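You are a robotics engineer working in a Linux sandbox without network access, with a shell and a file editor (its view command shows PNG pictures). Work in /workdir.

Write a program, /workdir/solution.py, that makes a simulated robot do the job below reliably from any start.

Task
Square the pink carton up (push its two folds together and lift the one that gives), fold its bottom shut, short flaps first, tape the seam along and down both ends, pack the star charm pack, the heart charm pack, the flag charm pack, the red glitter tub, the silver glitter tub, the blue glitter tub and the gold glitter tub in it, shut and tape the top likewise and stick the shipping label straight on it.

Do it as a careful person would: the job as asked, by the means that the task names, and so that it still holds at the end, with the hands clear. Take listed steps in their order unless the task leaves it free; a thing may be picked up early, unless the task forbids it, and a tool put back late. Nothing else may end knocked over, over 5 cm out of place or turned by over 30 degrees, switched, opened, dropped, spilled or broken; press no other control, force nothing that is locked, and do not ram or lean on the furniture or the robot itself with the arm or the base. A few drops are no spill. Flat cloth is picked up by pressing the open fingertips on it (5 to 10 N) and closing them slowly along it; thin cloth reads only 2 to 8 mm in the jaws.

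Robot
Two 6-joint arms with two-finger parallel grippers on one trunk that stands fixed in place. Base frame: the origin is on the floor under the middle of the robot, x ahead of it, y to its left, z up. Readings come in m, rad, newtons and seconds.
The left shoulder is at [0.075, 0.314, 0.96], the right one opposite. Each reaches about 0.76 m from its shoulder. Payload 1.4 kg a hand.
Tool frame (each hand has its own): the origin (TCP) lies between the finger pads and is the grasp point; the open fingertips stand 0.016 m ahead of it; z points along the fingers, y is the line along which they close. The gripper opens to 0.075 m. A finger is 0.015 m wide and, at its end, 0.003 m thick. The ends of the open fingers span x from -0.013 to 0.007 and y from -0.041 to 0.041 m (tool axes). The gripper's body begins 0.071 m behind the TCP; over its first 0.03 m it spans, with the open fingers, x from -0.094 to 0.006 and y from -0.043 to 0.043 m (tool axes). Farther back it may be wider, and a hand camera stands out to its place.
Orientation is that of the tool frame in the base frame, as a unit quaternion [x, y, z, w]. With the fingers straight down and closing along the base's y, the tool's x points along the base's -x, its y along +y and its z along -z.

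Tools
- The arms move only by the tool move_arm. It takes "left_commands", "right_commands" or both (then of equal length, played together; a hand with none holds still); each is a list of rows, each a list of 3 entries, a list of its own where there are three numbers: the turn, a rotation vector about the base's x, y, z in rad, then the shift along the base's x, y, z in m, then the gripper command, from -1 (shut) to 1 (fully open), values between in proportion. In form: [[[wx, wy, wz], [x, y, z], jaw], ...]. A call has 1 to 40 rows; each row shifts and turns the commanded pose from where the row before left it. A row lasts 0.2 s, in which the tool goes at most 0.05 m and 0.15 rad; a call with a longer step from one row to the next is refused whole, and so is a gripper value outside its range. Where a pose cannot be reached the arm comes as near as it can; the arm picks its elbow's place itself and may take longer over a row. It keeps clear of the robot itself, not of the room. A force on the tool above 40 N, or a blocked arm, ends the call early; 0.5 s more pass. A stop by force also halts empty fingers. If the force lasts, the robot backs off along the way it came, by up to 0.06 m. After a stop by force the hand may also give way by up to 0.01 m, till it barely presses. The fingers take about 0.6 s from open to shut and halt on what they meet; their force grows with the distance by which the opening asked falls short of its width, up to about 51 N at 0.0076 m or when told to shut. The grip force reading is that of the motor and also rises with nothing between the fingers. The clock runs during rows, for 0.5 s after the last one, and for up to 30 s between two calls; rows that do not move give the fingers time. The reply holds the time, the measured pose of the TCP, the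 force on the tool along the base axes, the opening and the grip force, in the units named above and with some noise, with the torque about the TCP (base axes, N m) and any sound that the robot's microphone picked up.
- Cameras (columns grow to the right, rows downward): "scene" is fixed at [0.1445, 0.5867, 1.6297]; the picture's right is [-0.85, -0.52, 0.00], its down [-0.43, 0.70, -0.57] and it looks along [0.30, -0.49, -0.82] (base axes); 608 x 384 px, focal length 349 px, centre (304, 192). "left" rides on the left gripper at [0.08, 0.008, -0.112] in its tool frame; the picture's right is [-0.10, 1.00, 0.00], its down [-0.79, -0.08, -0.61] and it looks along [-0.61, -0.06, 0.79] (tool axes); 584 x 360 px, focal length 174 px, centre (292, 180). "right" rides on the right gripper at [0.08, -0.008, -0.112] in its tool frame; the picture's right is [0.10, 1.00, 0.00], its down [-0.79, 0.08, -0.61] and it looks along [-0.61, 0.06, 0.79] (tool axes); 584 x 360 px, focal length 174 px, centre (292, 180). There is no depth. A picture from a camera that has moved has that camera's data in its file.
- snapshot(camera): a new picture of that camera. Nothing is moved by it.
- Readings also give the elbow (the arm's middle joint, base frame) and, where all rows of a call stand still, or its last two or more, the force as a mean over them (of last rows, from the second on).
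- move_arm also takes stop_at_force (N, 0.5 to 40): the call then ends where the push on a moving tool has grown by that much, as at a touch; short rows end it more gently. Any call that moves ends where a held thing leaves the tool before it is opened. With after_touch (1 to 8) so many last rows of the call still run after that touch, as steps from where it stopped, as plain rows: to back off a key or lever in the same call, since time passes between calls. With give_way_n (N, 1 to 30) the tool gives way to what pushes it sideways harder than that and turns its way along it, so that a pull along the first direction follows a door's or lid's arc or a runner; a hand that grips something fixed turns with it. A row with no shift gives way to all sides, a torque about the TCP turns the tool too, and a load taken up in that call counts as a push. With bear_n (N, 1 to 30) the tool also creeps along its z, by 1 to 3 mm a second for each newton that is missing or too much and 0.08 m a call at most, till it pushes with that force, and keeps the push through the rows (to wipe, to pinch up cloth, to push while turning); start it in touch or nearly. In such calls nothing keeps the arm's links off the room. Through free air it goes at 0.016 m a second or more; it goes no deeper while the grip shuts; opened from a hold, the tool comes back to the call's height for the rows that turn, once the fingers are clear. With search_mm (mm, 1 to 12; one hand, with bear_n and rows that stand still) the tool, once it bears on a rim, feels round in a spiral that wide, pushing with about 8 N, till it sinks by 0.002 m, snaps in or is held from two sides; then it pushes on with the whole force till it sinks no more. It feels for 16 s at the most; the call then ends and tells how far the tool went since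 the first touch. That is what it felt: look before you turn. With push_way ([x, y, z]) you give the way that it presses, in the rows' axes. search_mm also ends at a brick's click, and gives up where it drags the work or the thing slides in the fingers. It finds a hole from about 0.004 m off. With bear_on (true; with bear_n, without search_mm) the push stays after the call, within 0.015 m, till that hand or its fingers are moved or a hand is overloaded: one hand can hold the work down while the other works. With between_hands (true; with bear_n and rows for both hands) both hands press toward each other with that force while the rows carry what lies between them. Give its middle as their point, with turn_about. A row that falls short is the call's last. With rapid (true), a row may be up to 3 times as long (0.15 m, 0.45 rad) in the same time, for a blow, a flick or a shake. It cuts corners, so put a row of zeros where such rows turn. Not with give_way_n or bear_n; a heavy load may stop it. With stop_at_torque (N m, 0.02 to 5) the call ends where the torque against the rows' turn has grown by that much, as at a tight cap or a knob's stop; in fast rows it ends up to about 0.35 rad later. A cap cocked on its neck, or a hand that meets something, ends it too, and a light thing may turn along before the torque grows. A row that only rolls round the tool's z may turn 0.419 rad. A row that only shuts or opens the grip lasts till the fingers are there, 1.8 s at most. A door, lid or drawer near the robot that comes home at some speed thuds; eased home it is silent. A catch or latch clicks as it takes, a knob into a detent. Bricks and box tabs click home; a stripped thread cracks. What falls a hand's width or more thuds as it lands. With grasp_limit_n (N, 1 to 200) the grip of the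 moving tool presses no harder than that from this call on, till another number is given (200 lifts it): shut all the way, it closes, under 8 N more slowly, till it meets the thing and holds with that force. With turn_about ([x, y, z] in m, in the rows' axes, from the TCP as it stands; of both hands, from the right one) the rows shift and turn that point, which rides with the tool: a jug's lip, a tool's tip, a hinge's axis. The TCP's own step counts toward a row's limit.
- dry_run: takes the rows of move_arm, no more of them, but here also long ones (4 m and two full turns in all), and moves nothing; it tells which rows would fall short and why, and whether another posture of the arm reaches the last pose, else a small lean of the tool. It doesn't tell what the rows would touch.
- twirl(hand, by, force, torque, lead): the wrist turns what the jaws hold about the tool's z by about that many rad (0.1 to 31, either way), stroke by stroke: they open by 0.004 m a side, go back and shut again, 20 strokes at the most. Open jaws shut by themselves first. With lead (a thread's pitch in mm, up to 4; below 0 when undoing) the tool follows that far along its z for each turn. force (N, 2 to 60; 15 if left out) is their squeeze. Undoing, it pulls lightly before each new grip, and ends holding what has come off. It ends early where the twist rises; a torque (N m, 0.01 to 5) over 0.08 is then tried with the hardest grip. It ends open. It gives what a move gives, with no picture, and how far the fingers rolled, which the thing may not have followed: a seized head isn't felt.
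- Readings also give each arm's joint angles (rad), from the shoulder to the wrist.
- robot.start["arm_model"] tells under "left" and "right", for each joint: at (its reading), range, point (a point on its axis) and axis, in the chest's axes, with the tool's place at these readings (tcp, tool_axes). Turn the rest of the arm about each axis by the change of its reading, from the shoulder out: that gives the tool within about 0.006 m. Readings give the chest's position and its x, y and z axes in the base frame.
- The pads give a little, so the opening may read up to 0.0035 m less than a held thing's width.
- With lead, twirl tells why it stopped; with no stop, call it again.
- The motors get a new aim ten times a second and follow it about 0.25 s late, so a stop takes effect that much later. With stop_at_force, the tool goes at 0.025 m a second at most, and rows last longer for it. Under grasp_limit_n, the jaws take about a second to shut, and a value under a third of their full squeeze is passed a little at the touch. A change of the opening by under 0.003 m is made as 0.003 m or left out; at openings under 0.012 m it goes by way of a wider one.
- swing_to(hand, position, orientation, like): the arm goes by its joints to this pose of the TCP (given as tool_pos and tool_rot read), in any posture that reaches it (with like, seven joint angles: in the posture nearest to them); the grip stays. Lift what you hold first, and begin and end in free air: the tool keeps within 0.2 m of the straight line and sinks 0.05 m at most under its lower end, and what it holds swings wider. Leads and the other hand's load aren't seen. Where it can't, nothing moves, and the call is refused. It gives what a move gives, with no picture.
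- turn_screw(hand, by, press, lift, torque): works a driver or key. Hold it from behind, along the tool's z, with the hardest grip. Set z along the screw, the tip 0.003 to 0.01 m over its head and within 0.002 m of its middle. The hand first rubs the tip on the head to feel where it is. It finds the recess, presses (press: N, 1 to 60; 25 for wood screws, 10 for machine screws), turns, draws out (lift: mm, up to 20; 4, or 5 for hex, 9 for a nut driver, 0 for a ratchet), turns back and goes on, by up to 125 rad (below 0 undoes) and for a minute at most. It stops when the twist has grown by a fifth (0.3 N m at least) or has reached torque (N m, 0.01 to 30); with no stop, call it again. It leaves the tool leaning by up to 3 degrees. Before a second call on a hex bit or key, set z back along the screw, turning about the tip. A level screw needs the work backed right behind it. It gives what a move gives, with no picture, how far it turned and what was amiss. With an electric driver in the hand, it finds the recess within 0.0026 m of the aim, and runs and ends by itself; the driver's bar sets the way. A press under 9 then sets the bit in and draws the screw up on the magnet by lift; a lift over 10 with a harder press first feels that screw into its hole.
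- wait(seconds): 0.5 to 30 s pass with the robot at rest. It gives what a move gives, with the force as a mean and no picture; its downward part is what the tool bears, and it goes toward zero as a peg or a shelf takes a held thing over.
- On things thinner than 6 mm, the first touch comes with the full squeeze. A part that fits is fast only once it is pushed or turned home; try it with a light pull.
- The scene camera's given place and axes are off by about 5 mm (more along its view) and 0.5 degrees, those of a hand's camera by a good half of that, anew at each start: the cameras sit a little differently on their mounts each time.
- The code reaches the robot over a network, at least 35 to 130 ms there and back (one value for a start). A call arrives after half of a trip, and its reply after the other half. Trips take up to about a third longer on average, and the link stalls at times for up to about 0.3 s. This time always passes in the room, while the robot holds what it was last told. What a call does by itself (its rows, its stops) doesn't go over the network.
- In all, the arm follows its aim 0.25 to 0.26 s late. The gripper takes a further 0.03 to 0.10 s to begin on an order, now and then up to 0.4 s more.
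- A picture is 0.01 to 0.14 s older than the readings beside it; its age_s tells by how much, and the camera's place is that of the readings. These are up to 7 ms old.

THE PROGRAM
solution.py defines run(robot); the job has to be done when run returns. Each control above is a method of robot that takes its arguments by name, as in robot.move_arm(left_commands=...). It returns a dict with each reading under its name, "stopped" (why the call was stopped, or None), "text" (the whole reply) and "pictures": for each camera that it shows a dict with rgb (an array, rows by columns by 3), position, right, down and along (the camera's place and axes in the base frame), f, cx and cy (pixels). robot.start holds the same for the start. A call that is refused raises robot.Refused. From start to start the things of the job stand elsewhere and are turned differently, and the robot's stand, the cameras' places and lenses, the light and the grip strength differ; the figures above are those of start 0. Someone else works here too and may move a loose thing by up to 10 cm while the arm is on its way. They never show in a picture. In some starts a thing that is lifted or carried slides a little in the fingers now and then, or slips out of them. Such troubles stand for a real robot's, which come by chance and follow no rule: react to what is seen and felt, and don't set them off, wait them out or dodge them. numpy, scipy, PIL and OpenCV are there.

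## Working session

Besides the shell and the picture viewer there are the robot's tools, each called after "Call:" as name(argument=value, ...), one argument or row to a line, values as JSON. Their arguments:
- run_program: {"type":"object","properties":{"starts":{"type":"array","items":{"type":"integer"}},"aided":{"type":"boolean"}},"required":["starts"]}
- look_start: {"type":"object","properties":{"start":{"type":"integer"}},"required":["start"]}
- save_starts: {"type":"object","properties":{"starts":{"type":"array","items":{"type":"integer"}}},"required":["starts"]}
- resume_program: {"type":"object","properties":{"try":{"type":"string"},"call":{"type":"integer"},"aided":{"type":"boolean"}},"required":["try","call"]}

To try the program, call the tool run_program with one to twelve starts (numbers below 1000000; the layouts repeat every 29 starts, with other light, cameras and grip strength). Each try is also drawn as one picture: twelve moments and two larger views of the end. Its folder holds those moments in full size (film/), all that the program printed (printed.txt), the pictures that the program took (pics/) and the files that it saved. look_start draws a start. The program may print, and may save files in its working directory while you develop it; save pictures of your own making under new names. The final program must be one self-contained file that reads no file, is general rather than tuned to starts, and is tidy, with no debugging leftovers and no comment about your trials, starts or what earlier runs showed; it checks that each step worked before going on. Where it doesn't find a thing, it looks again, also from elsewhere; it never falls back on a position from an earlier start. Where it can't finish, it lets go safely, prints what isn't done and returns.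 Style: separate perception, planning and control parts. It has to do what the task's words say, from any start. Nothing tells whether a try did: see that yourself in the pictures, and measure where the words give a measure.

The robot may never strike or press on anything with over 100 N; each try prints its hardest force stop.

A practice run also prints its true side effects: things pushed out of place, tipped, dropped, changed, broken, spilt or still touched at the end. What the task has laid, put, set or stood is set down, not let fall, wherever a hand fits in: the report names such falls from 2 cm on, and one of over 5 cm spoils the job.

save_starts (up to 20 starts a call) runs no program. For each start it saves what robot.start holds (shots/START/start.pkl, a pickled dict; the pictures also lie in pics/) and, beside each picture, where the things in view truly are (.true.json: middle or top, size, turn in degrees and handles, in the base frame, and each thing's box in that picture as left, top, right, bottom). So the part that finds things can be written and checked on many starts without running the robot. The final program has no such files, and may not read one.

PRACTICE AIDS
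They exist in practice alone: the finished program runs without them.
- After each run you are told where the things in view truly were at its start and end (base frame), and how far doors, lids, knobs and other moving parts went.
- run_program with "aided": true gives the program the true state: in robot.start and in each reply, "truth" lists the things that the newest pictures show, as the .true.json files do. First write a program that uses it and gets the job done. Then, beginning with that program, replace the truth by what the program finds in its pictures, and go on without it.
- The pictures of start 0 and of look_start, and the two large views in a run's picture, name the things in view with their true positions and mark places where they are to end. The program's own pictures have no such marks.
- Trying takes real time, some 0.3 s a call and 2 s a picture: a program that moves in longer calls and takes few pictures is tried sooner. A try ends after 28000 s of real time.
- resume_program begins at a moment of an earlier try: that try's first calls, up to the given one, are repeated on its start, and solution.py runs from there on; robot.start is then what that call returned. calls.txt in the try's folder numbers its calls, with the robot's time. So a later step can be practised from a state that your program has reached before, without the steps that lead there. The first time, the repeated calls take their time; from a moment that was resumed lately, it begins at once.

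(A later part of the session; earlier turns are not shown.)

```bash
cd /workdir; cat prog/g_rig.py prog/h_eyes.py
```

```text
from f_poses import *
from scipy.spatial.transform import Rotation

# ---------------------------------------------------------------------------------------------------------------------
# Control: the two soft arms, moved by true poses and by the forces they are to exert
# ---------------------------------------------------------------------------------------------------------------------

NO_PUSH = np.zeros(3)
OPEN, SHUT = 1.0, -1.0


class Trouble(Exception):
    """A step did not work."""


def expect(condition, complaint):
    if not condition:
        raise Trouble(complaint)


def read_pose(reply, hand):
    return frame(reply[hand + "_tool_pos"], Rotation.from_quat(reply[hand + "_tool_rot"]).as_matrix())


def jaw_for(opening):
    return float(np.clip(opening / 0.0375 - 1, -1, 1))


class Hand:
    """What one hand is told to do: its true pose (aim), its jaw and its push; `sent` is the pose the robot holds."""

    def __init__(self, arm, bias, read, opening):
        self.arm, self.bias, self.trim = arm, bias, np.zeros(6)
        self.aim, self.sent, self.jaw, self.push = bias.true(read), read, jaw_for(opening), NO_PUSH
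        self.lapsed, self.adrift = None, True
        self.carry()

    def carry(self, load=(), weight=0.0, balance=TIP, point=TIP):
        """Declares the spheres round a load, its weight, its centre of mass and the point that pushes."""
        self.load, self.weight, self.balance, self.point = load, weight, balance, point

    def effort(self, T, push):
        """The joint torques that bear the load and exert the push."""
        if not self.weight and not push.any():
            return np.zeros(6)
        q = self.arm.solve(T)[0]
        return self.arm.torques(q, self.point, push) + self.arm.torques(q, self.balance, self.weight * Z)

    def command(self, T, push):
        """The pose to send so that the soft, offset joints come to T under that effort."""
        return self.bias.read(T, self.trim + self.effort(T, push) * (1 / Arm.STIFFNESS + Arm.FLEX))

    def steps(self, rows):
        """The rows of move_arm that lead through the given absolute rows."""
        steps, self.lapsed = [], None
        for sent, self.jaw, self.aim, self.push in rows:
            distance, angle = gap(self.sent, sent)
            sent = blend(self.sent, sent, 1 / max(1, distance / 0.0499, angle / 0.1499))
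            steps.append([rotvec(sent[:3, :3] @ self.sent[:3, :3].T).tolist(),
                          (sent[:3, 3] - self.sent[:3, 3]).tolist(), float(self.jaw)])
            self.sent = sent
        return steps

    def states(self, legs):
        """The (pose, jaw, push) after each leg; a leg is a pose, a jaw value, a push or a tuple of these."""
        states = [(self.aim, self.jaw, self.push)]
        for leg in legs if isinstance(legs, list) else [legs]:
            parts = {np.ndim(part): part for part in (leg if isinstance(leg, tuple) else [leg])}
            pose, jaw, push = states[-1]
            states.append((parts.get(2, pose), parts.get(0, jaw), parts.get(1, NO_PUSH if 2 in parts else push)))
        return states


class Rig:
    """Moves the arms and takes pictures."""

    def __init__(self, robot, biases):
        self.robot, self.now, self.heard = robot, robot.start, ""
        self.hands = {name: Hand(ARMS[name], biases[name], read_pose(self.now, name), self.opening(name)) for name in HANDS}

    def pose(self, name):
        hand = self.hands[name]
        return hand.bias.true(read_pose(self.now, name), -Arm.FLEX * hand.effort(hand.aim, hand.push))

    def aim(self, name):
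        return self.hands[name].aim

    def lag(self, name):
        return self.pose(name)[:3, 3] - self.aim(name)[:3, 3]

    def opening(self, name):
        return self.now[name + "_width"]

    def grips(self, name):
        """Tells whether something keeps the fingers wider than they are told to be."""
        return jaw_for(self.opening(name) - 0.001) > self.hands[name].jaw

    def support(self, name):
        """The force with which a hand is pushed up."""
        return self.now[name + "_contact_force"][2]

    def spheres(self, name, loaded=True):
        return spheres_at(name, self.aim(name), self.opening(name), self.hands[name].load if loaded else ())

    def set_biases(self, biases):
        for name, hand in self.hands.items():
            hand.aim, hand.bias = biases[name].true(hand.bias.read(hand.aim)), biases[name]
            hand.arm.base = hand.bias.arm.base + hand.bias.shift

    def rows(self, plans, speed, turn):
        """Rows (sent pose, jaw, aim, push) for plans with equally many legs, which the hands run in step."""
        rows = {name: [] for name in plans}
        sent = {name: self.hands[name].sent for name in plans}
        for index in range(1, len(next(iter(plans.values())))):
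            count, extra = 1, {}
            for name, states in plans.items():
                hand, (A, _, a), (B, _, b) = self.hands[name], states[index - 1], states[index]
                extra[name] = inv(hand.command(A, a)) @ sent[name]
                fine = [sent[name]] + [hand.command(blend(A, B, s), a + s * (b - a)) for s in (1 / 3, 2 / 3, 1)]
                distance, angle = 3 * np.max(list(map(gap, fine, fine[1:])), 0)
                count = max(count, distance / 0.046, angle / 0.138, *(vec(*gap(A, B)) / vec(speed, turn) / 0.2))
            count = int(np.ceil(count - 1e-6))
            for name, states in plans.items():
                (A, _, a), (B, jaw, b) = states[index - 1], states[index]
                for s in np.arange(1, count + 1) / count:
                    T, push = blend(A, B, s), a + s * (b - a)
                    sent[name] = self.hands[name].command(T, push) @ blend(extra[name], np.eye(4), s)
                    rows[name].append((sent[name], jaw, T, push))
        return rows

    def move(self, legs, speed=0.23, turn=0.69, hold=0):
        """Runs the legs given for each hand, then `hold` rows at rest; raises Trouble if the robot ends them early."""
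        plans = {name: self.hands[name].states(legs[name]) for name in legs}
        if len({len(states) for states in plans.values()}) == 1:
            rows = self.rows(plans, speed, turn)
        else:
            rows = {name: self.rows({name: states}, speed, turn)[name] for name, states in plans.items()}
        count = max(map(len, rows.values())) + hold
        self.play({name: own + own[-1:] * (count - len(own)) for name, own in rows.items()}, count)

    def play(self, rows, count):
        first = 0
        while first < count:
            for name, hand in self.hands.items():
                if name not in rows and hand.lapsed is not None:
                    rows[name] = [hand.lapsed] * count
            commands = {name + "_commands": self.hands[name].steps(rows[name][first:first + 40]) for name in rows}
            self.now = self.robot.move_arm(**commands)
            self.heard += " " + str(self.now.get("heard", ""))
            why = self.now["stopped"] or next((key for key in self.now if "out of reach" in key), "")
            if not why:
                first += 40
                continue
            harmless = "left the tool" in why and not any(len(hand.load) for hand in self.hands.values())
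            for name, hand in self.hands.items():
                if name not in rows:
                    hand.lapsed = (hand.sent, hand.jaw, hand.aim, hand.push)
                elif not harmless:
                    hand.aim, hand.push, hand.trim = self.pose(name), NO_PUSH, np.zeros(6)
                hand.sent, hand.adrift = read_pose(self.now, name), True
            if not harmless:
                raise Trouble("the arm was stopped: " + why)
            row = re.search(r"row (\d+)", why)
            first = min(first + (int(row[1]) - 1 if row else 39), count - 1)

    def correct(self, *names, gain=0.8):
        """Leans the next commands against what the joints lag behind, up to a bounded effort."""
        for name in names:
            hand = self.hands[name]
            lag = hand.arm.solve(hand.aim)[0] - hand.arm.solve(self.pose(name))[0]
            hand.trim = np.clip(hand.trim + gain * lag, -Arm.EFFORT / Arm.STIFFNESS, Arm.EFFORT / Arm.STIFFNESS)

    def relax(self, *names):
        for name in names or HANDS:
            self.hands[name].trim = np.zeros(6)

    def slacken(self):
        """Gives up every push and aim: the hands are to stay where they are."""
        for name, hand in self.hands.items():
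            hand.aim, hand.push, hand.trim, hand.lapsed = self.pose(name), NO_PUSH, np.zeros(6), None

    def track(self, legs, **pace):
        """Moves and then corrects the lag, so that a path of such moves is held under load."""
        self.move(legs, **pace)
        self.correct(*legs)

    def touch_down(self, names, depth):
        """Lowers hands in small steps, each till it is felt to bear on something; tells whether all do within a depth."""
        free = {name: self.support(name) for name in names}
        for _ in range(round(depth / 0.002)):
            self.move({name: shifted(self.aim(name), -0.002 * Z) for name in free})
            free = {name: force for name, force in free.items() if self.support(name) < force + 6}
            if not free:
                return True
        return False

    def anchor(self, name):
        """In free air, makes the pose that the robot holds known again after a stop."""
        hand = self.hands[name]
        if hand.adrift:
            sent = hand.command(hand.aim, NO_PUSH)
            try:
                self.now = self.robot.swing_to(hand=name, position=sent[:3, 3].tolist(),
                                               orientation=Rotation.from_matrix(sent[:3, :3]).as_quat().tolist())
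            except self.robot.Refused:
                return
            hand.sent, hand.lapsed, hand.adrift = sent, None, bool(self.now["stopped"])

    def travel(self, goals, solids, jaw=None):
        """Takes one or both hands to poses in free air, round the solids and each other."""
        self.relax(*goals)
        legs = {}
        for name, goal in goals.items():
            hand, other, goal = self.hands[name], OTHER[name], drawn_in(name, goal)
            expect(room(name, goal) > 0, f"the {name} hand can't reach where it has to go")
            opening = self.opening(name) if jaw is None else (jaw + 1) * 0.0375
            obstacle = self.spheres(other) if other not in goals else None
            legs[name], _ = route(name, hand.aim, goal, solids, opening, hand.load, obstacle)
            if jaw is not None:
                legs[name][0] = (legs[name][0], jaw)
        self.move(legs, hold=1)
        for name in goals:
            self.anchor(name)

    def snapshot(self, camera):
        return self.robot.snapshot(camera=camera)["pictures"][camera]
from g_rig import *

# ---------------------------------------------------------------------------------------------------------------------
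# Looking: moving the cameras to where they can see, and keeping the scene up to date
# ---------------------------------------------------------------------------------------------------------------------

GOODS_AREA, LABEL_AREA, GUN_AREA = ((0.22, -0.35), (0.8, 0.45)), ((0.45, -0.2), (0.85, 0.35)), ((0.25, -0.85), (0.78, -0.25))


class Eyes:
    def __init__(self, rig, optics):
        self.rig, self.optics, self.scene, self.latest = rig, optics, None, []

    def view(self, camera, hide_loads=True):
        arms = np.vstack([self.rig.spheres(hand, hide_loads) for hand in HANDS if hand != camera])
        return self.optics.view(camera, self.rig.snapshot(camera), self.rig.opening(camera) if camera in HANDS else 0, arms)

    def tour(self, hand, poses, solids):
        views = []
        for T in poses:
            self.rig.travel({hand: T}, solids, OPEN)
            views.append(self.view(hand))
        self.rig.travel({hand: REST[hand]}, solids)
        return views

    def survey(self):
        """Calibrates the arms on the flat carton and finds everything."""
        self.rig.travel(REST, UNSURVEYED, OPEN)
        views = [self.view("scene")]
        for hand, above in zip(HANDS, (OVER_GOODS, OVER_GUN)):
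            views += self.tour(hand, [ARMS[hand].pose(vec(*q)) for q in CALIBRATION[hand]] + above, UNSURVEYED)
        guess = search_carton(views[:1], Carton(vec(0.45, -0.18), -90, 88, standing=False), 0.18, 30)
        carton, agreement = self.optics.calibrate(views, fit_carton(views[:1], guess, 0, 0)[0])
        expect(agreement > 0.7, "the flat carton is not found")
        self.rig.set_biases(self.optics.biases)
        gun, score = find_gun(views, *GUN_AREA)
        expect(score > 0.5, "the tape gun is not found")
        label, score = find_thing(views, LABEL, *LABEL_AREA)
        expect(score > 0.5, "the shipping label is not found")
        goods = find_goods(views, GOODS, *GOODS_AREA, [label.place])
        known = [carton.solid(), *Gun.solids(gun), *feeder(label), *(thing.solid() for thing in goods.values())]
        front, side, clutter = survey_table(views, known)
        self.scene = Scene(carton, goods, gun, label, front, clutter + feeder(label), side)

    def carton(self, guess, hands=HANDS, lean=6.0, loose=()):
        """Looks at the carton with the fixed camera and from the given hands, which go to where they see it well.

        `loose` names the flaps whose angles are to be measured.
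        """
        scene = self.scene
        scene.carton, scene.becoming = guess, (scene.carton, *scene.becoming)[:4]
        self.rig.travel({hand: vantage(hand, guess, scene.solids()) for hand in hands}, scene.solids())
        views = self.latest = [self.view(camera) for camera in ("scene", *hands)]
        doubts = [12 if side in loose else 2 for side in SIDES]
        carton, fit = fit_carton(views, guess, lean, doubts)
        if fit.agreement < 0.75:
            other = fit_carton(views, search_carton(views, guess, 0.12, 30), lean, doubts)
            carton, fit = max((carton, fit), other, key=lambda found: found[1].count)
        for again in (True, False):
            fitted, carton = carton, carton.folded(**{side: flap_angle(views, carton, side, guess.angle(side)) for side in loose})
            if not again or max(abs(np.subtract(carton.flaps, fitted.flaps))) < 9:
                break
            carton, fit = fit_carton(views, carton, lean, 2)
        expect(fit.agreement > 0.45, "the carton is not seen as it should be")
        scene.carton, scene.becoming = carton, ()
        self.follow_goods()
        return carton

    def carton_anew(self, hands):
        """Finds the carton wherever it has got to, in whichever of its possible shapes."""
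        scene = self.scene
        self.rig.travel({hand: REST[hand] for hand in hands}, scene.solids() + [shape.solid() for shape in scene.becoming])
        views = [self.view(camera) for camera in ("scene", *hands)]
        found = [fit_carton(views, guess, 12, [12 if side in shape.loose() else 1 for side in SIDES])
                 for shape in (scene.carton, *scene.becoming) for guess in (shape, search_carton(views, shape, 0.12, 45))]
        best = max(found, key=lambda option: option[1].count * option[1].agreement)[0]
        self.carton(best, hands, lean=8, loose=best.loose())

    def glance(self, *hands):
        """The carton as seen from where the hands are now, or None if it isn't about where it was."""
        self.latest = [self.view(camera) for camera in ("scene", *hands)]
        carton, fit = fit_carton(self.latest, self.scene.carton, 0, 3)
        return carton if fit.agreement > 0.5 else None

    def follow_goods(self):
        """Notes where goods near the carton now stand if the latest views show them moved; tells whether any were."""
        scene, moved = self.scene, False
        views = [view.without(scene.carton.parts()) for view in self.latest]
        for kind, thing in list(scene.goods.items()):
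            taken = [other.place for other in (scene.label, *scene.goods.values()) if other is not thing]
            near = clearance(footprint(thing), scene.working_room()) < 0.11 and not thing.fallen
            if near and find_thing(views, kind, thing.place - 0.02, thing.place + 0.02, taken)[1] < 0.55:
                seen, score = find_thing(views, kind, thing.place - 0.1, thing.place + 0.1, taken)
                if score > 0.72:
                    scene.goods[kind], moved = seen, True
        return moved

    def check_unmoved(self, *hands):
        """Makes sure, before the hands touch the carton, that it and the goods near it still stand where they did."""
        carton = self.glance(*hands)
        expect(carton is not None and np.linalg.norm(carton.place - self.scene.carton.place) < 0.012, "the carton has been moved")
        expect(not self.follow_goods(), "some of the goods have been moved")

    def goods(self, kinds):
        """Looks for goods whose place is not known: on the table, in the open carton, and lastly for any that have fallen over."""
        def lost():
            return [kind for kind in kinds if kind in scene.missing()]

        scene = self.scene
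        for kind in kinds:
            scene.goods.pop(kind, None)
        self.rig.travel(REST, scene.solids())
        views = [self.view("scene")]
        tall = scene.carton.parts() + [solid.corners() for solid in scene.clutter if solid.corners()[:, 2].max() > TABLE + 0.15]
        for hand, poses in (("left", OVER_GOODS), ("right", [vantage("right", scene.carton, scene.solids())])):
            views += self.tour(hand, [T for T in poses if merit(hand, [T], scene.solids(), 0.075) > 0.5], scene.solids())
            taken = [thing.place for thing in (scene.label, *scene.goods.values())]
            scene.goods.update(find_goods([view.without(tall) for view in views], lost(), *GOODS_AREA, taken))
            if not lost():
                return
        if scene.carton.floored and scene.carton.standing:
            scene.packed += tuple(self.inside(lost()))
        for kind in lost():
            scene.goods[kind] = self.fallen(kind, views)

    def fallen(self, kind, views):
        """A thing that lies on the table in a way in which it isn't recognised, as a hand sees it from above."""
        scene = self.scene
        known = scene.solids("table")[len(STAND):]
        for place, _ in find_lumps(views, vec(scene.front + 0.005, -0.35), vec(scene.front + 0.42, scene.side - 0.005), known)[:3]:
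            hand, T = overhead(place, scene.solids())
            low = np.maximum(place - 0.07, (scene.front + 0.005, -1))
            for found in find_lumps(self.tour(hand, [T], scene.solids()), low, place + 0.07, known):
                if np.linalg.norm(found[0] - place) < 0.035:
                    return Thing(kind, *found, fallen=True)
        raise Trouble(f"the {kind.name} is not found")

    def inside(self, kinds):
        """Those of the goods that are seen to stand in the open carton."""
        carton, solids = self.scene.carton, self.scene.solids()
        self.rig.travel({"left": REST["left"], "right": over_carton("right", carton, solids)}, solids, OPEN)
        taken = [Stowage.way(carton, kind)[-1][:2, 3] for kind in self.scene.packed]
        views, span = [self.view("right")], vec(0.07, 0.1)
        return [kind for kind in kinds if find_thing(views, kind, carton.place - span, carton.place + span, taken, TABLE + Stowage.FLOOR)[1] > 0.55]

    def thing(self, hand, thing):
        """A thing as a hand above it sees it: about where it was, unless it plainly stands farther off; or None."""
        if thing.fallen:
            return thing
        views, taken = [self.view(hand)], [other.place for other in self.scene.goods.values() if other.kind != thing.kind]
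        seen, score = find_thing(views, thing.kind, thing.place - 0.02, thing.place + 0.02, taken)
        if score < 0.75 and (moved := find_thing(views, thing.kind, thing.place - 0.11, thing.place + 0.11, taken))[1] > 0.8:
            seen, score = moved
        turn = wrap(seen.yaw - thing.yaw, thing.kind.symmetry) if thing.kind.symmetry else 0.0
        return replace(seen, yaw=thing.yaw + turn) if score > 0.52 else None

    def gun(self, guess=None):
        """Looks for the gun: first under the right hand if it is thought to lie there, then all over its side of the table."""
        scene = self.scene
        gun = None if guess is None else gun_near(self.view("right"), guess)
        if gun is None:
            gun, score = find_gun(self.tour("right", OVER_GUN, scene.solids()), *GUN_AREA)
            expect(score > 0.5, "the tape gun is not found")
        scene.gun = gun

    def label(self):
        """Looks closely at the label on its feeder, and farther round if it isn't there."""
        scene = self.scene
        target = vec(*scene.label.place, TABLE + LABEL.height)
        options = [eye(target, 0.23, pointing(yaw, pitch)) for pitch in (30, 40, 50) for yaw in (-15, -30)]
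        self.rig.travel({"left": max(options, key=lambda T: merit("left", [T], scene.solids(), 0.075))}, scene.solids(), OPEN)
        label, score = find_thing([self.view("left")], LABEL, scene.label.place - 0.02, scene.label.place + 0.02)
        if score < 0.5:
            label, score = find_thing([self.view("scene"), *self.tour("left", OVER_GOODS, scene.solids())], LABEL, *LABEL_AREA)
        expect(score > 0.5, "the shipping label is not found")
        scene.label = label

    def label_on_feeder(self):
        """Tells whether the left hand, which is above the dark feeder, still sees white on it."""
        view, label = self.view("left"), self.scene.label
        rgb, seen = view.lookup(apply(upright(label.place, wrap(label.yaw, 180)), grid((0, -0.022), (0.04, 0.024), LABEL.height, 0.004)))
        return seen.any() and (rgb[seen].min(1) > 0.7 * view.table_grey()).mean() > 0.5

    def label_on(self, carton):
        """The label on the carton's top as the latest views of the carton show it, or None."""
        place = Sticker.place(carton)[:3, 3]
        label, score = find_thing(self.latest, LABEL, place[:2] - 0.02, place[:2] + 0.02, base=place[2] - LABEL.height)
        return label if score > 0.5 else None
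```

```bash
cd /workdir; cat prog/i_carry.py prog/z_job.py
```

```text
from h_eyes import *

# ---------------------------------------------------------------------------------------------------------------------
# Control: taking things up and setting them down
# ---------------------------------------------------------------------------------------------------------------------


class Worker:
    """What all the skills share: the arms, the cameras and what is known of the table."""

    def __init__(self, rig, eyes):
        self.rig, self.eyes = rig, eyes

    @property
    def scene(self):
        return self.eyes.scene

    def go(self, goals, jaw=None):
        self.rig.travel(goals, self.scene.solids(), jaw)
        self.rig.correct(*goals)

    def descend(self, hand, T):
        """Lowers a hand to a pose, or till it is felt to bear on something; returns how far above the pose it has stayed."""
        rig = self.rig
        rig.track({hand: blend(T, hover(T), 0.35)}, speed=0.15)
        free = rig.support(hand)
        rig.move({hand: shifted(T, 0.005 * Z)}, speed=0.06)
        if rig.support(hand) > free + 12:
            return rig.pose(hand)[2, 3] - T[2, 3]
        rig.correct(hand)
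        rig.move({hand: T}, speed=0.04)
        return 0.0

    def grip(self, hand, jaw, low, high, what):
        self.rig.move({hand: jaw}, hold=3)
        expect(low < self.rig.opening(hand) < high, f"the {hand} hand missed {what}")

    def let_go(self, hand, jaw, away):
        self.rig.hands[hand].carry()
        self.rig.relax(hand)
        self.rig.move({hand: jaw}, hold=2)
        self.rig.move({hand: away}, speed=0.15)

    def back_off(self, keep):
        """Draws both hands back from their work; fingers that grip something open first, but for those that are to keep it."""
        rig = self.rig
        rig.slacken()
        for hand in HANDS:
            if hand not in keep and rig.grips(hand):
                rig.move({hand: jaw_for(rig.opening(hand) + 0.02)}, hold=2)
        top = TABLE + 0.1 if self.scene is None else self.scene.carton.solid().corners()[:, 2].max() + 0.04
        rig.move({hand: retreat(hand, rig.aim(hand), top) for hand in HANDS}, speed=0.08)


class Porter(Worker):
    """Carries the goods about. `burden` is the hand, the thing as it stood and the grasp, while one is held."""

    burden = None

    def take(self, hand, kind, choose):
        """Lifts a thing in the grasp that choose(thing) gives; returns the thing as it stood, and the grasp.

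        One that isn't made out in the hand's shadow is taken where a second look from farther off confirms it.
        """
        confirmed = None
        for _ in range(4):
            thing = self.scene.goods[kind]
            T, value = choose(thing)
            expect(value > BRUSHING, f"the {kind.name} can't be reached")
            self.go({hand: hover(T)}, jaw_for(opening_for(thing)))
            seen = self.eyes.thing(hand, thing) or confirmed
            if seen is None:
                self.eyes.goods([kind])
                expect(kind in self.scene.goods, f"the {kind.name} is no longer on the table")
                confirmed = self.scene.goods[kind] if np.linalg.norm(self.scene.goods[kind].place - thing.place) < 0.012 else None
                continue
            self.scene.goods[kind] = seen
            if np.linalg.norm(seen.place - thing.place) < 0.015 and abs(seen.yaw - thing.yaw) < 12:
                break
        else:
            raise Trouble(f"the {kind.name} is not where it was seen")
        T = upright(seen.place, seen.yaw) @ inv(upright(thing.place, thing.yaw)) @ T
        if self.descend(hand, T) > 0.006:
            self.scene.clutter += fingertips(T, opening_for(seen))
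            raise Trouble(f"something is in the way of the fingers at the {kind.name}")
        del self.scene.goods[kind]
        for width in seen.widths():
            self.rig.move({hand: jaw_for(width - 0.0055)}, hold=3)
            if self.rig.grips(hand):
                break
        expect(self.rig.grips(hand) and self.rig.opening(hand) < width + 0.006, f"the {hand} hand missed the {kind.name}")
        self.rig.hands[hand].carry([(0, 0, 0.002, 1.3 * kind.half)], 0.3)
        self.burden = hand, seen, T
        self.rig.move({hand: blend(T, hover(T), 0.7)}, speed=0.15)
        return seen, T

    def unload(self):
        """Makes sure that the thing is still in the fingers as these are about to let it go."""
        hand, thing, _ = self.burden
        expect(self.rig.grips(hand), f"the {thing.kind.name} has slipped out")
        self.rig.hands[hand].carry()
        self.burden = None

    def set_down(self, hand, thing, T):
        self.go({hand: blend(T, hover(T), 0.7)})
        expect(self.descend(hand, T) < 0.011, f"something is in the way of the {thing.kind.name}")
        self.unload()
        self.scene.goods[thing.kind] = thing
        self.let_go(hand, jaw_for(opening_for(thing)), hover(T))
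        seen = self.eyes.thing(hand, thing)
        if seen is None:
            self.eyes.goods([thing.kind])
        else:
            self.scene.goods[thing.kind] = seen

    def take_stock(self):
        """The hands that still hold a thing. One that has slipped out over the open carton has dropped into it."""
        if self.burden and not self.rig.grips(self.burden[0]):
            (hand, thing, _), carton = self.burden, self.scene.carton
            self.rig.hands[hand].carry()
            self.burden = None
            if carton.floored and (abs(apply(inv(carton.frame()), self.rig.pose(hand)[:3, 3])[:2]) < vec(LONG, SHORT) / 2).all():
                self.scene.packed += (thing.kind,)
        return [self.burden[0]] if self.burden else []

    def reach_for(self, kind, keep_out, nested):
        """The hand that can take a thing, once any other goods that hinder it are out of the way; else None."""
        scene, thing = self.scene, self.scene.goods[kind]
        for without in ([kind], GOODS)[:2 - nested]:
            options = {hand: best_grasp(hand, thing, scene.solids("table", *without)) for hand in HANDS}
            hand = "left" if options["left"][1] > 0.35 else max(HANDS, key=lambda name: options[name][1])
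            if options[hand][1] > (BRUSHING if without is GOODS else 0):
                break
        else:
            return None
        if without is GOODS:
            needed = swept(hand, [options[hand][0]], opening_for(thing))
            for other in list(scene.goods.values()):
                if other.kind != kind and clearance(footprint(other), needed) < 0:
                    self.shift(other.kind, other.place, keep_out + needed, nested=True)
        return hand if best_grasp(hand, thing, scene.solids("table", kind))[1] > BRUSHING else None

    def shift(self, kind, wanted, keep_out, fits=lambda thing: 1.0, nested=False):
        """Sets a thing down on the table as near as can be to the place wanted; tells whether any place fitted."""
        scene, hand = self.scene, self.reach_for(kind, keep_out, nested)
        thing, solids = scene.goods[kind], scene.solids("table", kind)
        places = free_places(thing, scene, wanted, keep_out)
        if hand is None or best_release(hand, thing, best_grasp(hand, thing, solids)[0], places, solids, fits)[0] is None:
            return False
        self.go({OTHER[hand]: REST[OTHER[hand]]})
        thing, T = self.take(hand, kind, lambda thing: best_grasp(hand, thing, scene.solids("table", kind)))
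        there, release = best_release(hand, thing, T, places, solids, fits)
        self.set_down(hand, *((thing, T) if there is None else (there, release)))
        return True

    def put_by(self, kind, keep_out):
        """Sets a thing down behind the handover, where it is easily got at later."""
        return self.shift(kind, self.scene.handover() + [0.13, 0.05], keep_out, partial(access, scene=self.scene))

    def clear(self, keep_out, *but):
        """Moves the goods out of the given solids, the leftmost first, as far as that can be done."""
        for _ in range(2 * len(GOODS)):
            inside = [thing for thing in self.scene.goods.values() if thing.kind not in but and clearance(footprint(thing), keep_out) < 0]
            if not any(self.put_by(thing.kind, keep_out) for thing in sorted(inside, key=lambda thing: -thing.place[1])):
                break

    def hand_over(self, kind, keep_out, fits):
        """Clears the handover and sets a thing down there, in two goes if one grasp won't do."""
        spot = self.scene.handover()
        self.clear(keep_out + [Solid(upright(spot, 0), (-0.1, -0.08, 0), (0.065, 0.07, 0.1))], kind)
        if not self.shift(kind, spot, keep_out, fits) and self.shift(kind, spot, keep_out):
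            self.shift(kind, spot, keep_out, fits)

    def make_room(self, keep_out):
        """Moves the goods out of the way, and also those that the standing carton would cut off."""
        scene = self.scene
        if scene.missing():
            self.eyes.goods(scene.missing())
        self.clear(keep_out)
        for kind in GOODS:
            thing = scene.goods[kind]
            if (access(thing, scene) < 0.26 or clearance(footprint(thing), keep_out) < 0) and not self.put_by(kind, keep_out):
                self.hand_over(kind, keep_out, partial(access, scene=scene))
        expect(min(clearance(footprint(thing), keep_out) for thing in scene.goods.values()) > -0.015, "the goods stay in the way")


class Gunner(Worker):
    """Handles the tape gun with the right hand.

    `held` is the tool's pose in the gun's frame; `berth` is where the gun is kept between its uses, `home` where it first was.
    """

    held = berth = home = None

    @staticmethod
    def lies_at(G, place, distance, angle):
        return np.less(gap(G, place), (distance, np.radians(angle))).all()

    def way_to(self, *poses):
        return max((15, 28, 0, 42, 51), key=lambda pitch: min(gun_merit(G, pitch, self.scene) for G in poses))

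    def take(self, way):
        scene, grip = self.scene, gun_grip(way)
        for _ in range(4):
            before = scene.gun
            self.go({"right": hover(before @ grip)}, jaw_for(0.06))
            self.eyes.gun(before)
            if gap(scene.gun, before)[0] < 0.015:
                break
        else:
            raise Trouble("the tape gun is not where it was seen")
        seen = scene.gun
        if gap(self.rig.aim("right"), hover(seen @ grip))[0] > 0.03:
            self.go({"right": hover(seen @ grip)}, jaw_for(0.06))
        expect(self.descend("right", seen @ grip) < 0.009, "something is in the way of the fingers at the tape gun")
        self.grip("right", SHUT, Gun.WIDTH - 0.006, Gun.WIDTH + 0.005, "the tape gun")
        self.hold(shifted(grip, (inv(seen) @ self.rig.pose("right") - grip)[:3, 3] * [1, 0, 1]))
        scene.gun, self.home = None, seen if self.home is None else self.home
        if self.berth is None or not self.lies_at(seen, self.berth, 0.03, 20):
            self.berth = seen
        self.rig.move({"right": shifted(seen @ grip, 0.04 * Z)}, speed=0.1)

    def hold(self, held, share=1.0):
        self.held = held
        self.rig.hands["right"].carry(Gun.spheres(inv(held)), share * Gun.WEIGHT, *apply(inv(held), [Gun.BALANCE, Gun.ROLLER]))

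    def take_for_taping(self, keep_out):
        """Takes the gun up the other way round, after turning it on the table if it doesn't lie handily for that."""
        scene = self.scene
        if gun_merit(scene.gun, "taping", scene) < 0.3:
            berth = gun_berth(scene, self.way_to(scene.gun), True, keep_out)
            expect(berth is not None, "there is no room to turn the tape gun")
            self.carry_to(berth)
        self.take("taping")

    def holds(self):
        return self.rig.opening("right") > Gun.WIDTH - 0.006

    def take_stock(self):
        """The hands that still hold the gun."""
        if self.held is not None and not self.holds():
            self.rig.hands["right"].carry()
            self.held = None
        return [] if self.held is None else ["right"]

    def gauge(self):
        """Sees with the hand's own camera just how the gun sits in the fingers."""
        expect(self.holds(), "the tape gun has slipped out")
        view = self.eyes.view("right")
        T = view.pose @ inv(self.rig.hands["right"].bias.mount)
        G = gun_in_hand(view, T @ inv(self.held))
        expect(G is not None, "the tape gun has turned in the fingers")
        self.hold(inv(G) @ T)

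    def put(self, G):
        T = G @ self.held
        self.go({"right": first_in_reach("right", shifted(T, 0.04 * Z), shifted(backed(T, 0.02), 0.015 * Z))})
        self.rig.track({"right": shifted(T, 0.012 * Z)}, speed=0.08)
        self.hold(self.held, 0.4)
        self.rig.move({"right": T}, speed=0.03, hold=1)
        self.hold(self.held, 0.0)
        self.rig.relax("right")
        self.rig.move({"right": T})
        self.held, self.scene.gun, self.berth = None, G, G
        self.let_go("right", jaw_for(0.06), first_in_reach("right", hover(T), shifted(backed(T, 0.045), 0.02 * Z), backed(T, 0.05)))
        self.eyes.gun(G)

    def carry_to(self, G):
        self.take(self.way_to(self.scene.gun, G))
        self.put(G)

    def put_back(self):
        for _ in range(3):
            if self.lies_at(self.scene.gun, self.home, 0.02, 12):
                return
            self.carry_to(self.home)
        raise Trouble("the tape gun is not back in its place")

    def make_room(self, keep_out):
        """Lays the gun out of the way; if it can be done, so that it is ready for taping."""
        scene = self.scene
        if clearance(Gun.spheres(scene.gun), keep_out) < 0:
            way = self.way_to(scene.gun)
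            berth = gun_berth(scene, way, True, keep_out)
            berth = gun_berth(scene, way, False, keep_out) if berth is None else berth
            expect(berth is not None, "there is no room for the tape gun")
            self.carry_to(berth)
from n_label import *

# ---------------------------------------------------------------------------------------------------------------------
# The job
# ---------------------------------------------------------------------------------------------------------------------


class Job:
    ATTEMPTS = 3

    def __init__(self, robot):
        optics = Optics(robot.start["pictures"], {hand: read_pose(robot.start, hand) for hand in HANDS})
        self.rig = Rig(robot, optics.biases)
        self.eyes = Eyes(self.rig, optics)
        self.porter, self.gunner, self.folder, self.turner, self.labeller = (
            skill(self.rig, self.eyes) for skill in (Porter, Gunner, Folder, Turner, Labeller))
        self.taper = Taper(self.rig, self.eyes, self.gunner, self.folder, self.turner)
        self.packer = Packer(self.rig, self.eyes, self.porter)
        self.troubles = Trouble, robot.Refused, ValueError, IndexError

    def steps(self):
        return [("find the things", self.eyes.survey),
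                ("lay the gun aside", self.gun_aside),
                ("make room", self.make_room),
                ("square the carton up", self.with_room(self.folder.square)),
                ("stand it bottom up", self.with_room(self.folder.stand)),
                ("fold the bottom's short flaps", self.folder.fold_short_flaps),
                ("start the bottom's first long flap", self.with_room(self.folder.start_long_flap)),
                ("fold the bottom's long flaps", self.folder.fold_long_flaps),
                ("tape the bottom", self.taper.tape),
                ("lay the carton on its side", self.with_room(self.turner.lay_down)),
                ("stand it upright", self.with_room(self.folder.stand)),
                ("open its top wide", self.packer.flare),
                *((f"pack {count} of the goods", partial(self.packer.pack, count)) for count in range(1, len(GOODS) + 1)),
                ("fold the top's short flaps", self.folder.fold_short_flaps),
                ("start the top's first long flap", self.folder.start_long_flap),
                ("fold the top's long flaps", self.folder.fold_long_flaps),
                ("tape the top", self.taper.tape),
                ("put the gun back", self.gunner.put_back),
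                ("stick the label on", self.labeller.stick),
                ("smooth the label down", self.labeller.smooth)]

    def keep_out(self):
        scene = self.eyes.scene
        if scene.carton.lean < 80:
            return scene.working_room()
        flat = squaring_place(scene)
        return scene.working_room() + Folds(flat).room() + ([flat.solid()] if apart(flat, scene.carton) else [])

    def with_room(self, step):
        """A step that moves the carton about, done once any goods that have got into its way are cleared off."""
        def cleared():
            self.porter.clear(self.keep_out())
            step()

        return cleared

    def gun_aside(self):
        self.gunner.make_room(self.keep_out())

    def make_room(self):
        self.porter.make_room(self.keep_out())

    def let_go(self):
        """Draws the hands back from their work and puts down what they hold; returns the hands that are free."""
        porter, gunner = self.porter, self.gunner
        porter.back_off(porter.take_stock() + gunner.take_stock() + self.labeller.take_stock())
        if porter.burden:
            porter.set_down(*porter.burden)
        if gunner.held is not None:
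            gunner.put(gunner.berth)
        return [hand for hand in HANDS if hand not in self.labeller.take_stock()]

    def recover(self):
        """After a step has gone wrong, frees the hands and sees how things stand."""
        hands = self.let_go()
        if self.eyes.scene is not None:
            self.eyes.carton_anew(hands)
            if self.eyes.scene.gun is None:
                self.eyes.gun()

    def persist(self, step):
        for attempt in range(1, self.ATTEMPTS + 1):
            try:
                if attempt > 1:
                    self.recover()
                return step()
            except self.troubles as trouble:
                if attempt == self.ATTEMPTS:
                    raise
                print(f"Trying again: {trouble}.")

    def withdraw(self, unfinished):
        for _ in range(self.ATTEMPTS):
            try:
                if unfinished:
                    self.let_go()
                return self.rig.travel(REST, UNSURVEYED if self.eyes.scene is None else self.eyes.scene.solids())
            except self.troubles as trouble:
                print(f"While withdrawing: {trouble}.")

    def run(self):
        steps = self.steps()
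        while steps:
            try:
                self.persist(steps[0][1])
            except self.troubles as trouble:
                print(f"Giving up: {trouble}. Not done: {'; '.join(words for words, _ in steps)}.")
                break
            steps.pop(0)
        self.withdraw(unfinished=bool(steps))


def run(robot):
    Job(robot).run()
```

```bash
cd /workdir; cat prog/j_folds.py prog/k_turn.py
```

```text
from i_carry import *

# ---------------------------------------------------------------------------------------------------------------------
# Control: squaring the carton up, standing it and folding its flaps
# ---------------------------------------------------------------------------------------------------------------------


class Folder(Worker):
    """Works on the open carton. Short flaps are folded while it stands ACROSS the table, long ones at a SLANT."""

    def slide(self, goal):
        """Draws the flat carton over the table under the fingertips of both hands."""
        rig, carton = self.rig, self.scene.carton
        self.go({hand: sliding(carton, hand, 0.06) for hand in HANDS}, SHUT)
        rig.track({hand: sliding(carton, hand, 0.012) for hand in HANDS}, speed=0.1)
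        rig.move({hand: (sliding(carton, hand), -5 * Z) for hand in HANDS}, speed=0.04)
        self.scene.becoming = (goal,)
        for share in (0.3, 0.65, 1.0):
            rig.track({hand: (sliding(partway(carton, goal, share), hand), -5 * Z) for hand in HANDS}, speed=0.06)
        rig.relax()
        rig.move({hand: sliding(goal, hand, 0.05) for hand in HANDS}, speed=0.1)
        self.eyes.carton(goal, lean=0)

    def squeeze(self, folds, left):
        """Pushes the flat carton's right fold till the left one is felt to meet the planted left fingers; returns their pose."""
        rig, across = self.rig, folds.across
        right = shifted(rig.aim("right"), (rig.lag("right")[2] + 0.003) * Z + 0.022 * across)
        rig.move({"left": (left, -8 * Z), "right": [shifted(right, 0.002 * Z - 0.02 * across), right]}, speed=0.05)
        for _ in range(4):
            rig.move({"left": (left, -8 * (across + Z)), "right": (right, 8 * across)}, speed=0.05, hold=1)
            ahead = rig.lag("right") @ across
            if ahead < 0.004:
                break
            right = shifted(right, (ahead + 0.003) * across)
        left = rig.pose("left")
        folds.feel(rig.pose("right"))
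        expect(abs(folds.hinge[0] + LONG / 2) < 0.036, "the fingers missed the carton's folds")
        rig.move({"left": (left, -20 * across - 10 * Z), "right": folds.lifting(2)}, speed=0.05)
        return left

    def square(self):
        if abs(self.scene.carton.lean) < 20:
            return
        if self.scene.carton.lean > 80 and apart(goal := squaring_place(self.scene), self.scene.carton):
            self.slide(goal)
        rig, carton = self.rig, self.scene.carton
        self.scene.becoming = tuple(replace(carton, lean=lean) for lean in (6.0, 35.0, 62.0))
        folds = Folds(carton)
        left, right = folds.left(), folds.right()
        angles = [angle for angle in (7, 12, 20, 30, 45, 60, 75, 90, 100) if angle > 90 - carton.lean]
        flat = carton.lean > 80
        ready = shifted(right, HOVER) if flat else folds.lifting(90 - carton.lean, 0.05)[0]
        rig.move({"left": SHUT, "right": jaw_for(Folds.CRADLE)})
        self.go({"left": shifted(left, HOVER), "right": ready})
        self.eyes.check_unmoved(*HANDS)
        down = {"left": left, "right": right} if flat else {"left": left}
        rig.track({hand: shifted(T, 0.022 * Z) for hand, T in down.items()}, speed=0.12)
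        rig.move({hand: shifted(T, 0.01 * Z) for hand, T in down.items()}, speed=0.04)
        expect(rig.touch_down(down, 0.024), "the fingers don't meet the table")
        left, inward = rig.pose("left"), -folds.across
        if flat:
            left = self.squeeze(folds, left)
        for first in range(0, len(angles), 2):
            lifts = [folds.lifting(angle) for angle in angles[first:first + 2]]
            rig.move({"left": [(left, -(push @ inward) * inward - 8 * Z) for _, push in lifts], "right": lifts}, speed=0.1)
        rig.move({"right": folds.lifting(108)})
        rig.relax("left")
        rig.move({"left": [shifted(left, 0.012 * (Z - inward)), shifted(left, 0.08 * (Z - inward))]})
        rig.move({"right": [folds.lifting(angle) for angle in (120, 129, 135)]}, speed=0.1)
        rig.move({"right": [folds.lifting(120), folds.lifting(100)[0], shifted(folds.lifting(85)[0], 0.035 * (Z + inward))]}, speed=0.15)
        expect(abs(self.eyes.carton(replace(carton, lean=6.0), lean=15).lean) < 20, "the carton did not stay square")

    def stand(self):
        """Stands the lying carton up by a flap of the end that faces the robot."""
        rig, lying = self.rig, self.scene.carton
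        if lying.standing:
            return
        before, around, bent = upper_flap_grip(lying)
        self.go({"left": REST["left"], "right": before}, OPEN)
        self.eyes.check_unmoved("right")
        rig.track({"right": around}, speed=0.1)
        rig.move({"right": [(blend(around, bent, 0.5), 0.0), (bent, SHUT)]}, speed=0.04)
        self.grip("right", SHUT, 0.0005, 0.008, "the carton's flap")
        rig.relax("right")
        goal = self.scene.stood(lying)
        self.scene.becoming = goal, replace(goal, place=lying.place), replace(lying, place=goal.place)
        raised, over, down = shifted(bent, 0.1 * Z), standing_grip(goal, 17, 0.03, 0.055), standing_grip(goal, 15, 0, 0.005)
        rig.move({"right": raised}, speed=0.12)
        rig.track({"right": [frame((raised[:3, 3] + over[:3, 3]) / 2 + [-0.03, 0, 0.04], pointing(0, 30, -10)), over]})
        rig.move({"right": down}, speed=0.04, hold=1)
        self.let_go("right", 0.0, backed(down, 0.04))
        self.eyes.carton(goal, lean=12, loose=SIDES)

    def draw_back(self):
        """Draws the standing carton back to where it was stood, by the flap at the right hand's side."""
        rig, carton = self.rig, self.scene.carton
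        stood = self.scene.stood(carton)
        goal = replace(carton, place=stood.place, yaw=stood.yaw)

        def pose(share, rise):
            return standing_grip(partway(carton, goal, share), -carton.angle("right"), 0, rise)

        self.go({"left": REST["left"], "right": backed(pose(0, 0.005), 0.055)}, 0.0)
        rig.track({"right": pose(0, 0.005)}, speed=0.1)
        self.grip("right", SHUT, 0.0005, 0.008, "the long flap")
        self.scene.becoming = (goal,)
        for share in (0.3, 0.65, 1, 1):
            rig.track({"right": pose(share, 0.008)}, speed=0.07, turn=0.4)
        self.let_go("right", 0.0, backed(pose(1, 0.005), 0.055))
        self.eyes.carton(goal, loose=goal.loose())

    def ramp_down(self, side):
        """Starts a short flap off, bearing on it so steeply that the open carton neither slides nor folds flat."""
        rig, carton = self.rig, self.scene.carton
        start = max(0.0, carton.angle(side))
        ready = shifted(ramping(carton, side, start), 0.012 * Z + 0.004 * hinge_axes(carton, side)[0])
        self.go({"right": shifted(ready, 0.015 * Z)}, SHUT)
        rig.track({"right": ready})
        for angle in (12, 24, 35, 44, 52):
            rig.move({"right": (ramping(carton, side, max(angle, start)), -4 * Z)})
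            rig.correct("right", gain=0.5)
        rig.relax("right")
        rig.move({"right": [ramping(carton, side, 35, 0.002), shifted(ramping(carton, side, 20, 0.006), 0.03 * Z)]}, speed=0.12)
        self.eyes.carton(carton.folded(**{side: 28.0}), loose=(side,))

    def fold_short_flaps(self):
        """Bends both short flaps far inward at once, so that they stay nearly shut."""
        rig, carton = self.rig, self.scene.carton
        if not carton.floored and min(carton.angle("near"), carton.angle("far")) < 18:
            for side in ("far", "near"):
                self.go({"left": REST["left"]})
                self.ramp_down(side)
            carton = self.scene.carton
        starts = dict(zip(HANDS, (carton.angle("near"), carton.angle("far"))))
        self.scene.becoming = (carton.folded(near=65, far=65),)
        self.go({hand: overbending(carton, hand, starts[hand], 0.035) for hand in HANDS}, SHUT)
        rig.track({hand: overbending(carton, hand, starts[hand], 0.012) for hand in HANDS})
        for angle in (-15, 0, 15, 30, 45, 60, 75, 90, 105, 120, 132, 140)[:-1 if carton.floored else None]:
            if angle > min(starts.values()):
                rig.track({hand: overbending(carton, hand, max(angle, starts[hand] + 5)) for hand in HANDS})
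        rig.relax()
        rig.move({hand: [overbending(carton, hand, *at) for at in ((115, 0.002), (80, 0.006), (50, 0.02), (20, 0.03))] for hand in HANDS},
                 speed=0.12)
        carton = self.eyes.carton(carton.folded(near=66, far=66), loose=SIDES)
        expect(min(carton.angle("near"), carton.angle("far")) > 52, "a short flap sprang back")

    def tuck(self, grip):
        """Bends the gripped left flap in over the short ones while the right hand holds these down."""
        rig, carton = self.rig, self.scene.carton
        start = carton.angle("near")
        rig.track({"right": between_flaps(carton, start, 0.01)}, speed=0.12)
        for angle in (75, 88, 100, 100):
            rig.track({"right": (between_flaps(carton, max(angle, start)), -0.22 * max(angle - start, 0) * Z)}, speed=0.05)
        expect(rig.lag("right")[2] < 0.008, "the short flaps don't go down")
        for angle in (15, 30, 45):
            rig.track({"left": (grip.pose(carton, max(angle, carton.angle("left"))), -0.05 * angle * Z)})
        rig.relax("right")
        rig.move({"right": [between_flaps(carton, 100, 0.03), between_flaps(carton, 100, 0.14)]}, speed=0.15)
        self.go({"right": vantage("right", carton, self.scene.solids())})
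        for angle in (58, 70):
            rig.track({"left": (grip.pose(carton, angle), -0.08 * angle * Z)})
        rig.relax("left")
        rig.move({"left": grip.pose(carton, 38)})

    def start_long_flap(self):
        """Gets the left flap in over the short ones, which it then holds by itself, and draws the carton to its slant by it."""
        if not FlapGrip(self.scene.carton).within_reach:
            self.draw_back()
        rig, carton = self.rig, self.scene.carton
        goal = replace(carton, place=self.scene.bench() - [0, 0.012], yaw=SLANT - 3).folded(left=32, near=86, far=86)
        start, grip = carton.angle("left"), FlapGrip(carton)
        tucked = carton.loose() == HANDS and start > 22
        if tucked and abs(carton.yaw - goal.yaw) < 9:
            return
        right = vantage("right", carton, self.scene.solids()) if tucked else between_flaps(carton, 100, 0.14)
        self.go({"left": grip.pose(carton, start, 0.06)}, 0.2)
        self.go({"right": right}, OPEN)
        self.eyes.check_unmoved(*HANDS)
        rig.track({"left": grip.pose(carton, start)}, speed=0.1)
        rig.move({"left": grip.pose(carton, start)})
        self.grip("left", SHUT, 0.0005, 0.008, "the long flap")
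        self.scene.becoming = replace(carton, flaps=goal.flaps), goal
        if not tucked:
            self.tuck(grip)
        for share in (0, 0.3, 0.65, 1, 1):
            rig.track({"left": shifted(grip.pose(partway(carton, goal, share), 38), 0.003 * Z)}, speed=0.07, turn=0.4)
        self.let_go("left", -0.3, grip.pose(goal, 38, 0.06))
        carton = self.eyes.carton(goal, loose=HANDS)
        expect(carton.angle("left") > 22, "the long flap did not go in over the short ones")
        expect(abs(carton.yaw - goal.yaw) < 9, "the carton did not turn")

    def fold_long_flaps(self):
        """Presses both long flaps shut at once, from opposite sides; they then stay half shut."""
        rig, carton = self.rig, self.scene.carton
        starts = {side: carton.angle(side) - 3 for side in HANDS}
        self.scene.becoming = (carton.folded(left=42, right=42),)
        self.go({side: pressing(carton, side, starts[side], 0.035, 0.02) for side in HANDS}, SHUT)
        rig.track({side: pressing(carton, side, starts[side], 0.012) for side in HANDS})
        for angles in ((38, -3), (48, 6), (60, 9), (74, 9), (86, 9), (93, 9)):
            rig.track({side: (pressing(carton, side, max(angle, starts[side])), flap_push(carton, side, angle, starts[side]))
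                       for side, angle in zip(HANDS, angles)})
        for angle in (24, 40, 56, 70, 82, 93):
            push = flap_push(carton, "right", angle, starts["right"])
            rig.move({"left": (pressing(carton, "left", 93), -10 * Z - 0.6 * push * [1, 1, 0]),
                      "right": (pressing(carton, "right", max(angle, starts["right"])), push)})
            rig.correct("right")
        rig.relax()
        rig.move({side: [pressing(carton, side, *at) for at in ((70, 0.003), (48, 0.012), (35, 0.035))] for side in HANDS}, speed=0.1)
        carton = self.eyes.carton(carton.folded(left=42, right=42, near=88, far=88), loose=HANDS)
        expect(min(carton.angle("left"), carton.angle("right")) > 34, "a long flap sprang back")

    def hold_shut(self):
        """Shuts both long flaps with the left fingers, which stay on them."""
        rig, carton = self.rig, self.scene.carton
        start = min(carton.angle("left"), carton.angle("right"), 80)
        self.go({"left": astride(carton, start, 0.04)[0]}, OPEN)
        rig.track({"left": astride(carton, start, 0.008)[0]}, speed=0.1)
        for angle in (55, 68, 80, 91):
            pose, opening = astride(carton, angle)
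            rig.track({"left": (pose, jaw_for(opening), -11 * ramp(angle, start, 90) * Z)}, speed=0.05)
        self.scene.carton, self.scene.becoming = carton.folded(left=90, right=90, near=90, far=90), (carton,)
from j_folds import *

# ---------------------------------------------------------------------------------------------------------------------
# Control: turning the carton over
# ---------------------------------------------------------------------------------------------------------------------


class Turner(Worker):
    """Pinches the carton between both hands to turn it round on the table, and to lay it on its side.

    From the yaw HANDOVER on, the right hand can get at the carton's farther end.
    """

    FORCE, HANDOVER = 12.0, -57.0

    def close(self, pinch):
        rig, carton = self.rig, self.scene.carton
        ready = {hand: T for hand, (T, _) in pinch.poses(carton, 0.025).items()}
        self.go({hand: shifted(T, 0.05 * Z) for hand, T in ready.items()}, SHUT)
        self.eyes.check_unmoved(*HANDS)
        rig.track(ready, speed=0.1)
        rig.track({hand: T for hand, (T, _) in pinch.poses(carton, 0.006).items()}, speed=0.06)
        pinch.half += self.lead(pinch.poses(carton))

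    def lead(self, *stages, down=0.0, speed=0.08):
        """Takes the pinch through stages; returns how much farther apart than planned each hand stays."""
        rig = self.rig
        rig.move({hand: [(stage[hand][0], -self.FORCE * stage[hand][1] - down * Z) for stage in stages] for hand in HANDS},
                 speed=speed, turn=0.5)
        wider = np.mean([rig.lag(hand) @ stages[-1][hand][1] for hand in HANDS])
        expect(abs(wider) < 0.014, "the carton has slipped from between the hands")
        for hand, (T, normal) in stages[-1].items():
            rig.hands[hand].aim = shifted(T, wider * normal)
        rig.correct(*HANDS, gain=0.6)
        return wider

    def part(self, stage):
        self.rig.relax()
        self.rig.move({hand: [shifted(T, 0.004 * normal), shifted(T, 0.03 * normal), shifted(T, 0.04 * normal + 0.06 * Z)]
                       for hand, (T, normal) in stage.items()}, speed=0.1)

    def drag(self, pinch, goal):
        carton, self.scene.becoming = self.scene.carton, (goal,)
        for shares in ((0.15, 0.3), (0.5, 0.7), (0.85, 1.0)):
            self.lead(*(pinch.poses(partway(carton, goal, s)) for s in shares), down=0.7)
        self.scene.carton = goal

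    def swivel(self, yaw):
        """Turns the carton that stands at a slant, and draws it onto the bench."""
        scene, pinch = self.scene, Pinch(ends=False)
        self.close(pinch)
        self.drag(pinch, replace(scene.carton, place=scene.bench() - [0.01, 0], yaw=yaw))
        self.part(pinch.poses(scene.carton))
        expect(self.eyes.carton(scene.carton, lean=2, loose=scene.carton.loose()).yaw < yaw + 6, "the carton did not turn")

    def lay_down(self):
        """Lays the carton on its side, with its open top toward the robot."""
        scene, pinch = self.scene, Pinch(ends=True)
        if not scene.carton.standing:
            return
        if scene.carton.yaw > self.HANDOVER + 6:
            self.swivel(self.HANDOVER)
        self.close(pinch)
        self.drag(pinch, replace(scene.carton, place=scene.bench(), yaw=ACROSS))
        carton, tilt = scene.carton, Pinch.CARRIED
        lying = Carton(vec(max(0.48, scene.front + 0.17), carton.place[1]), ACROSS, -carton.lean, standing=False, floored=True)
        foot = replace(carton, place=lying.place - (WALL / 2 + FLAP + SHORT / 2 + BOARD) * vec(-sin(ACROSS), cos(ACROSS)))
        scene.becoming = foot, lying
        self.lead(pinch.poses(carton, lift=0.025), speed=0.05)
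        for s in (1 / 3, 2 / 3, 1):
            self.lead(pinch.poses(partway(carton, foot, s), tilt=s * tilt, lift=0.018))
        self.lead(pinch.poses(foot, tilt=tilt), speed=0.04)
        for tilts in ((52, 58), (65, 72), (79, 85), (90,)):
            self.lead(*(pinch.poses(foot, tilt=tilt) for tilt in tilts), down=1.5, speed=0.05)
        self.part(pinch.poses(foot, tilt=90))
        self.eyes.carton(lying, lean=3)
```

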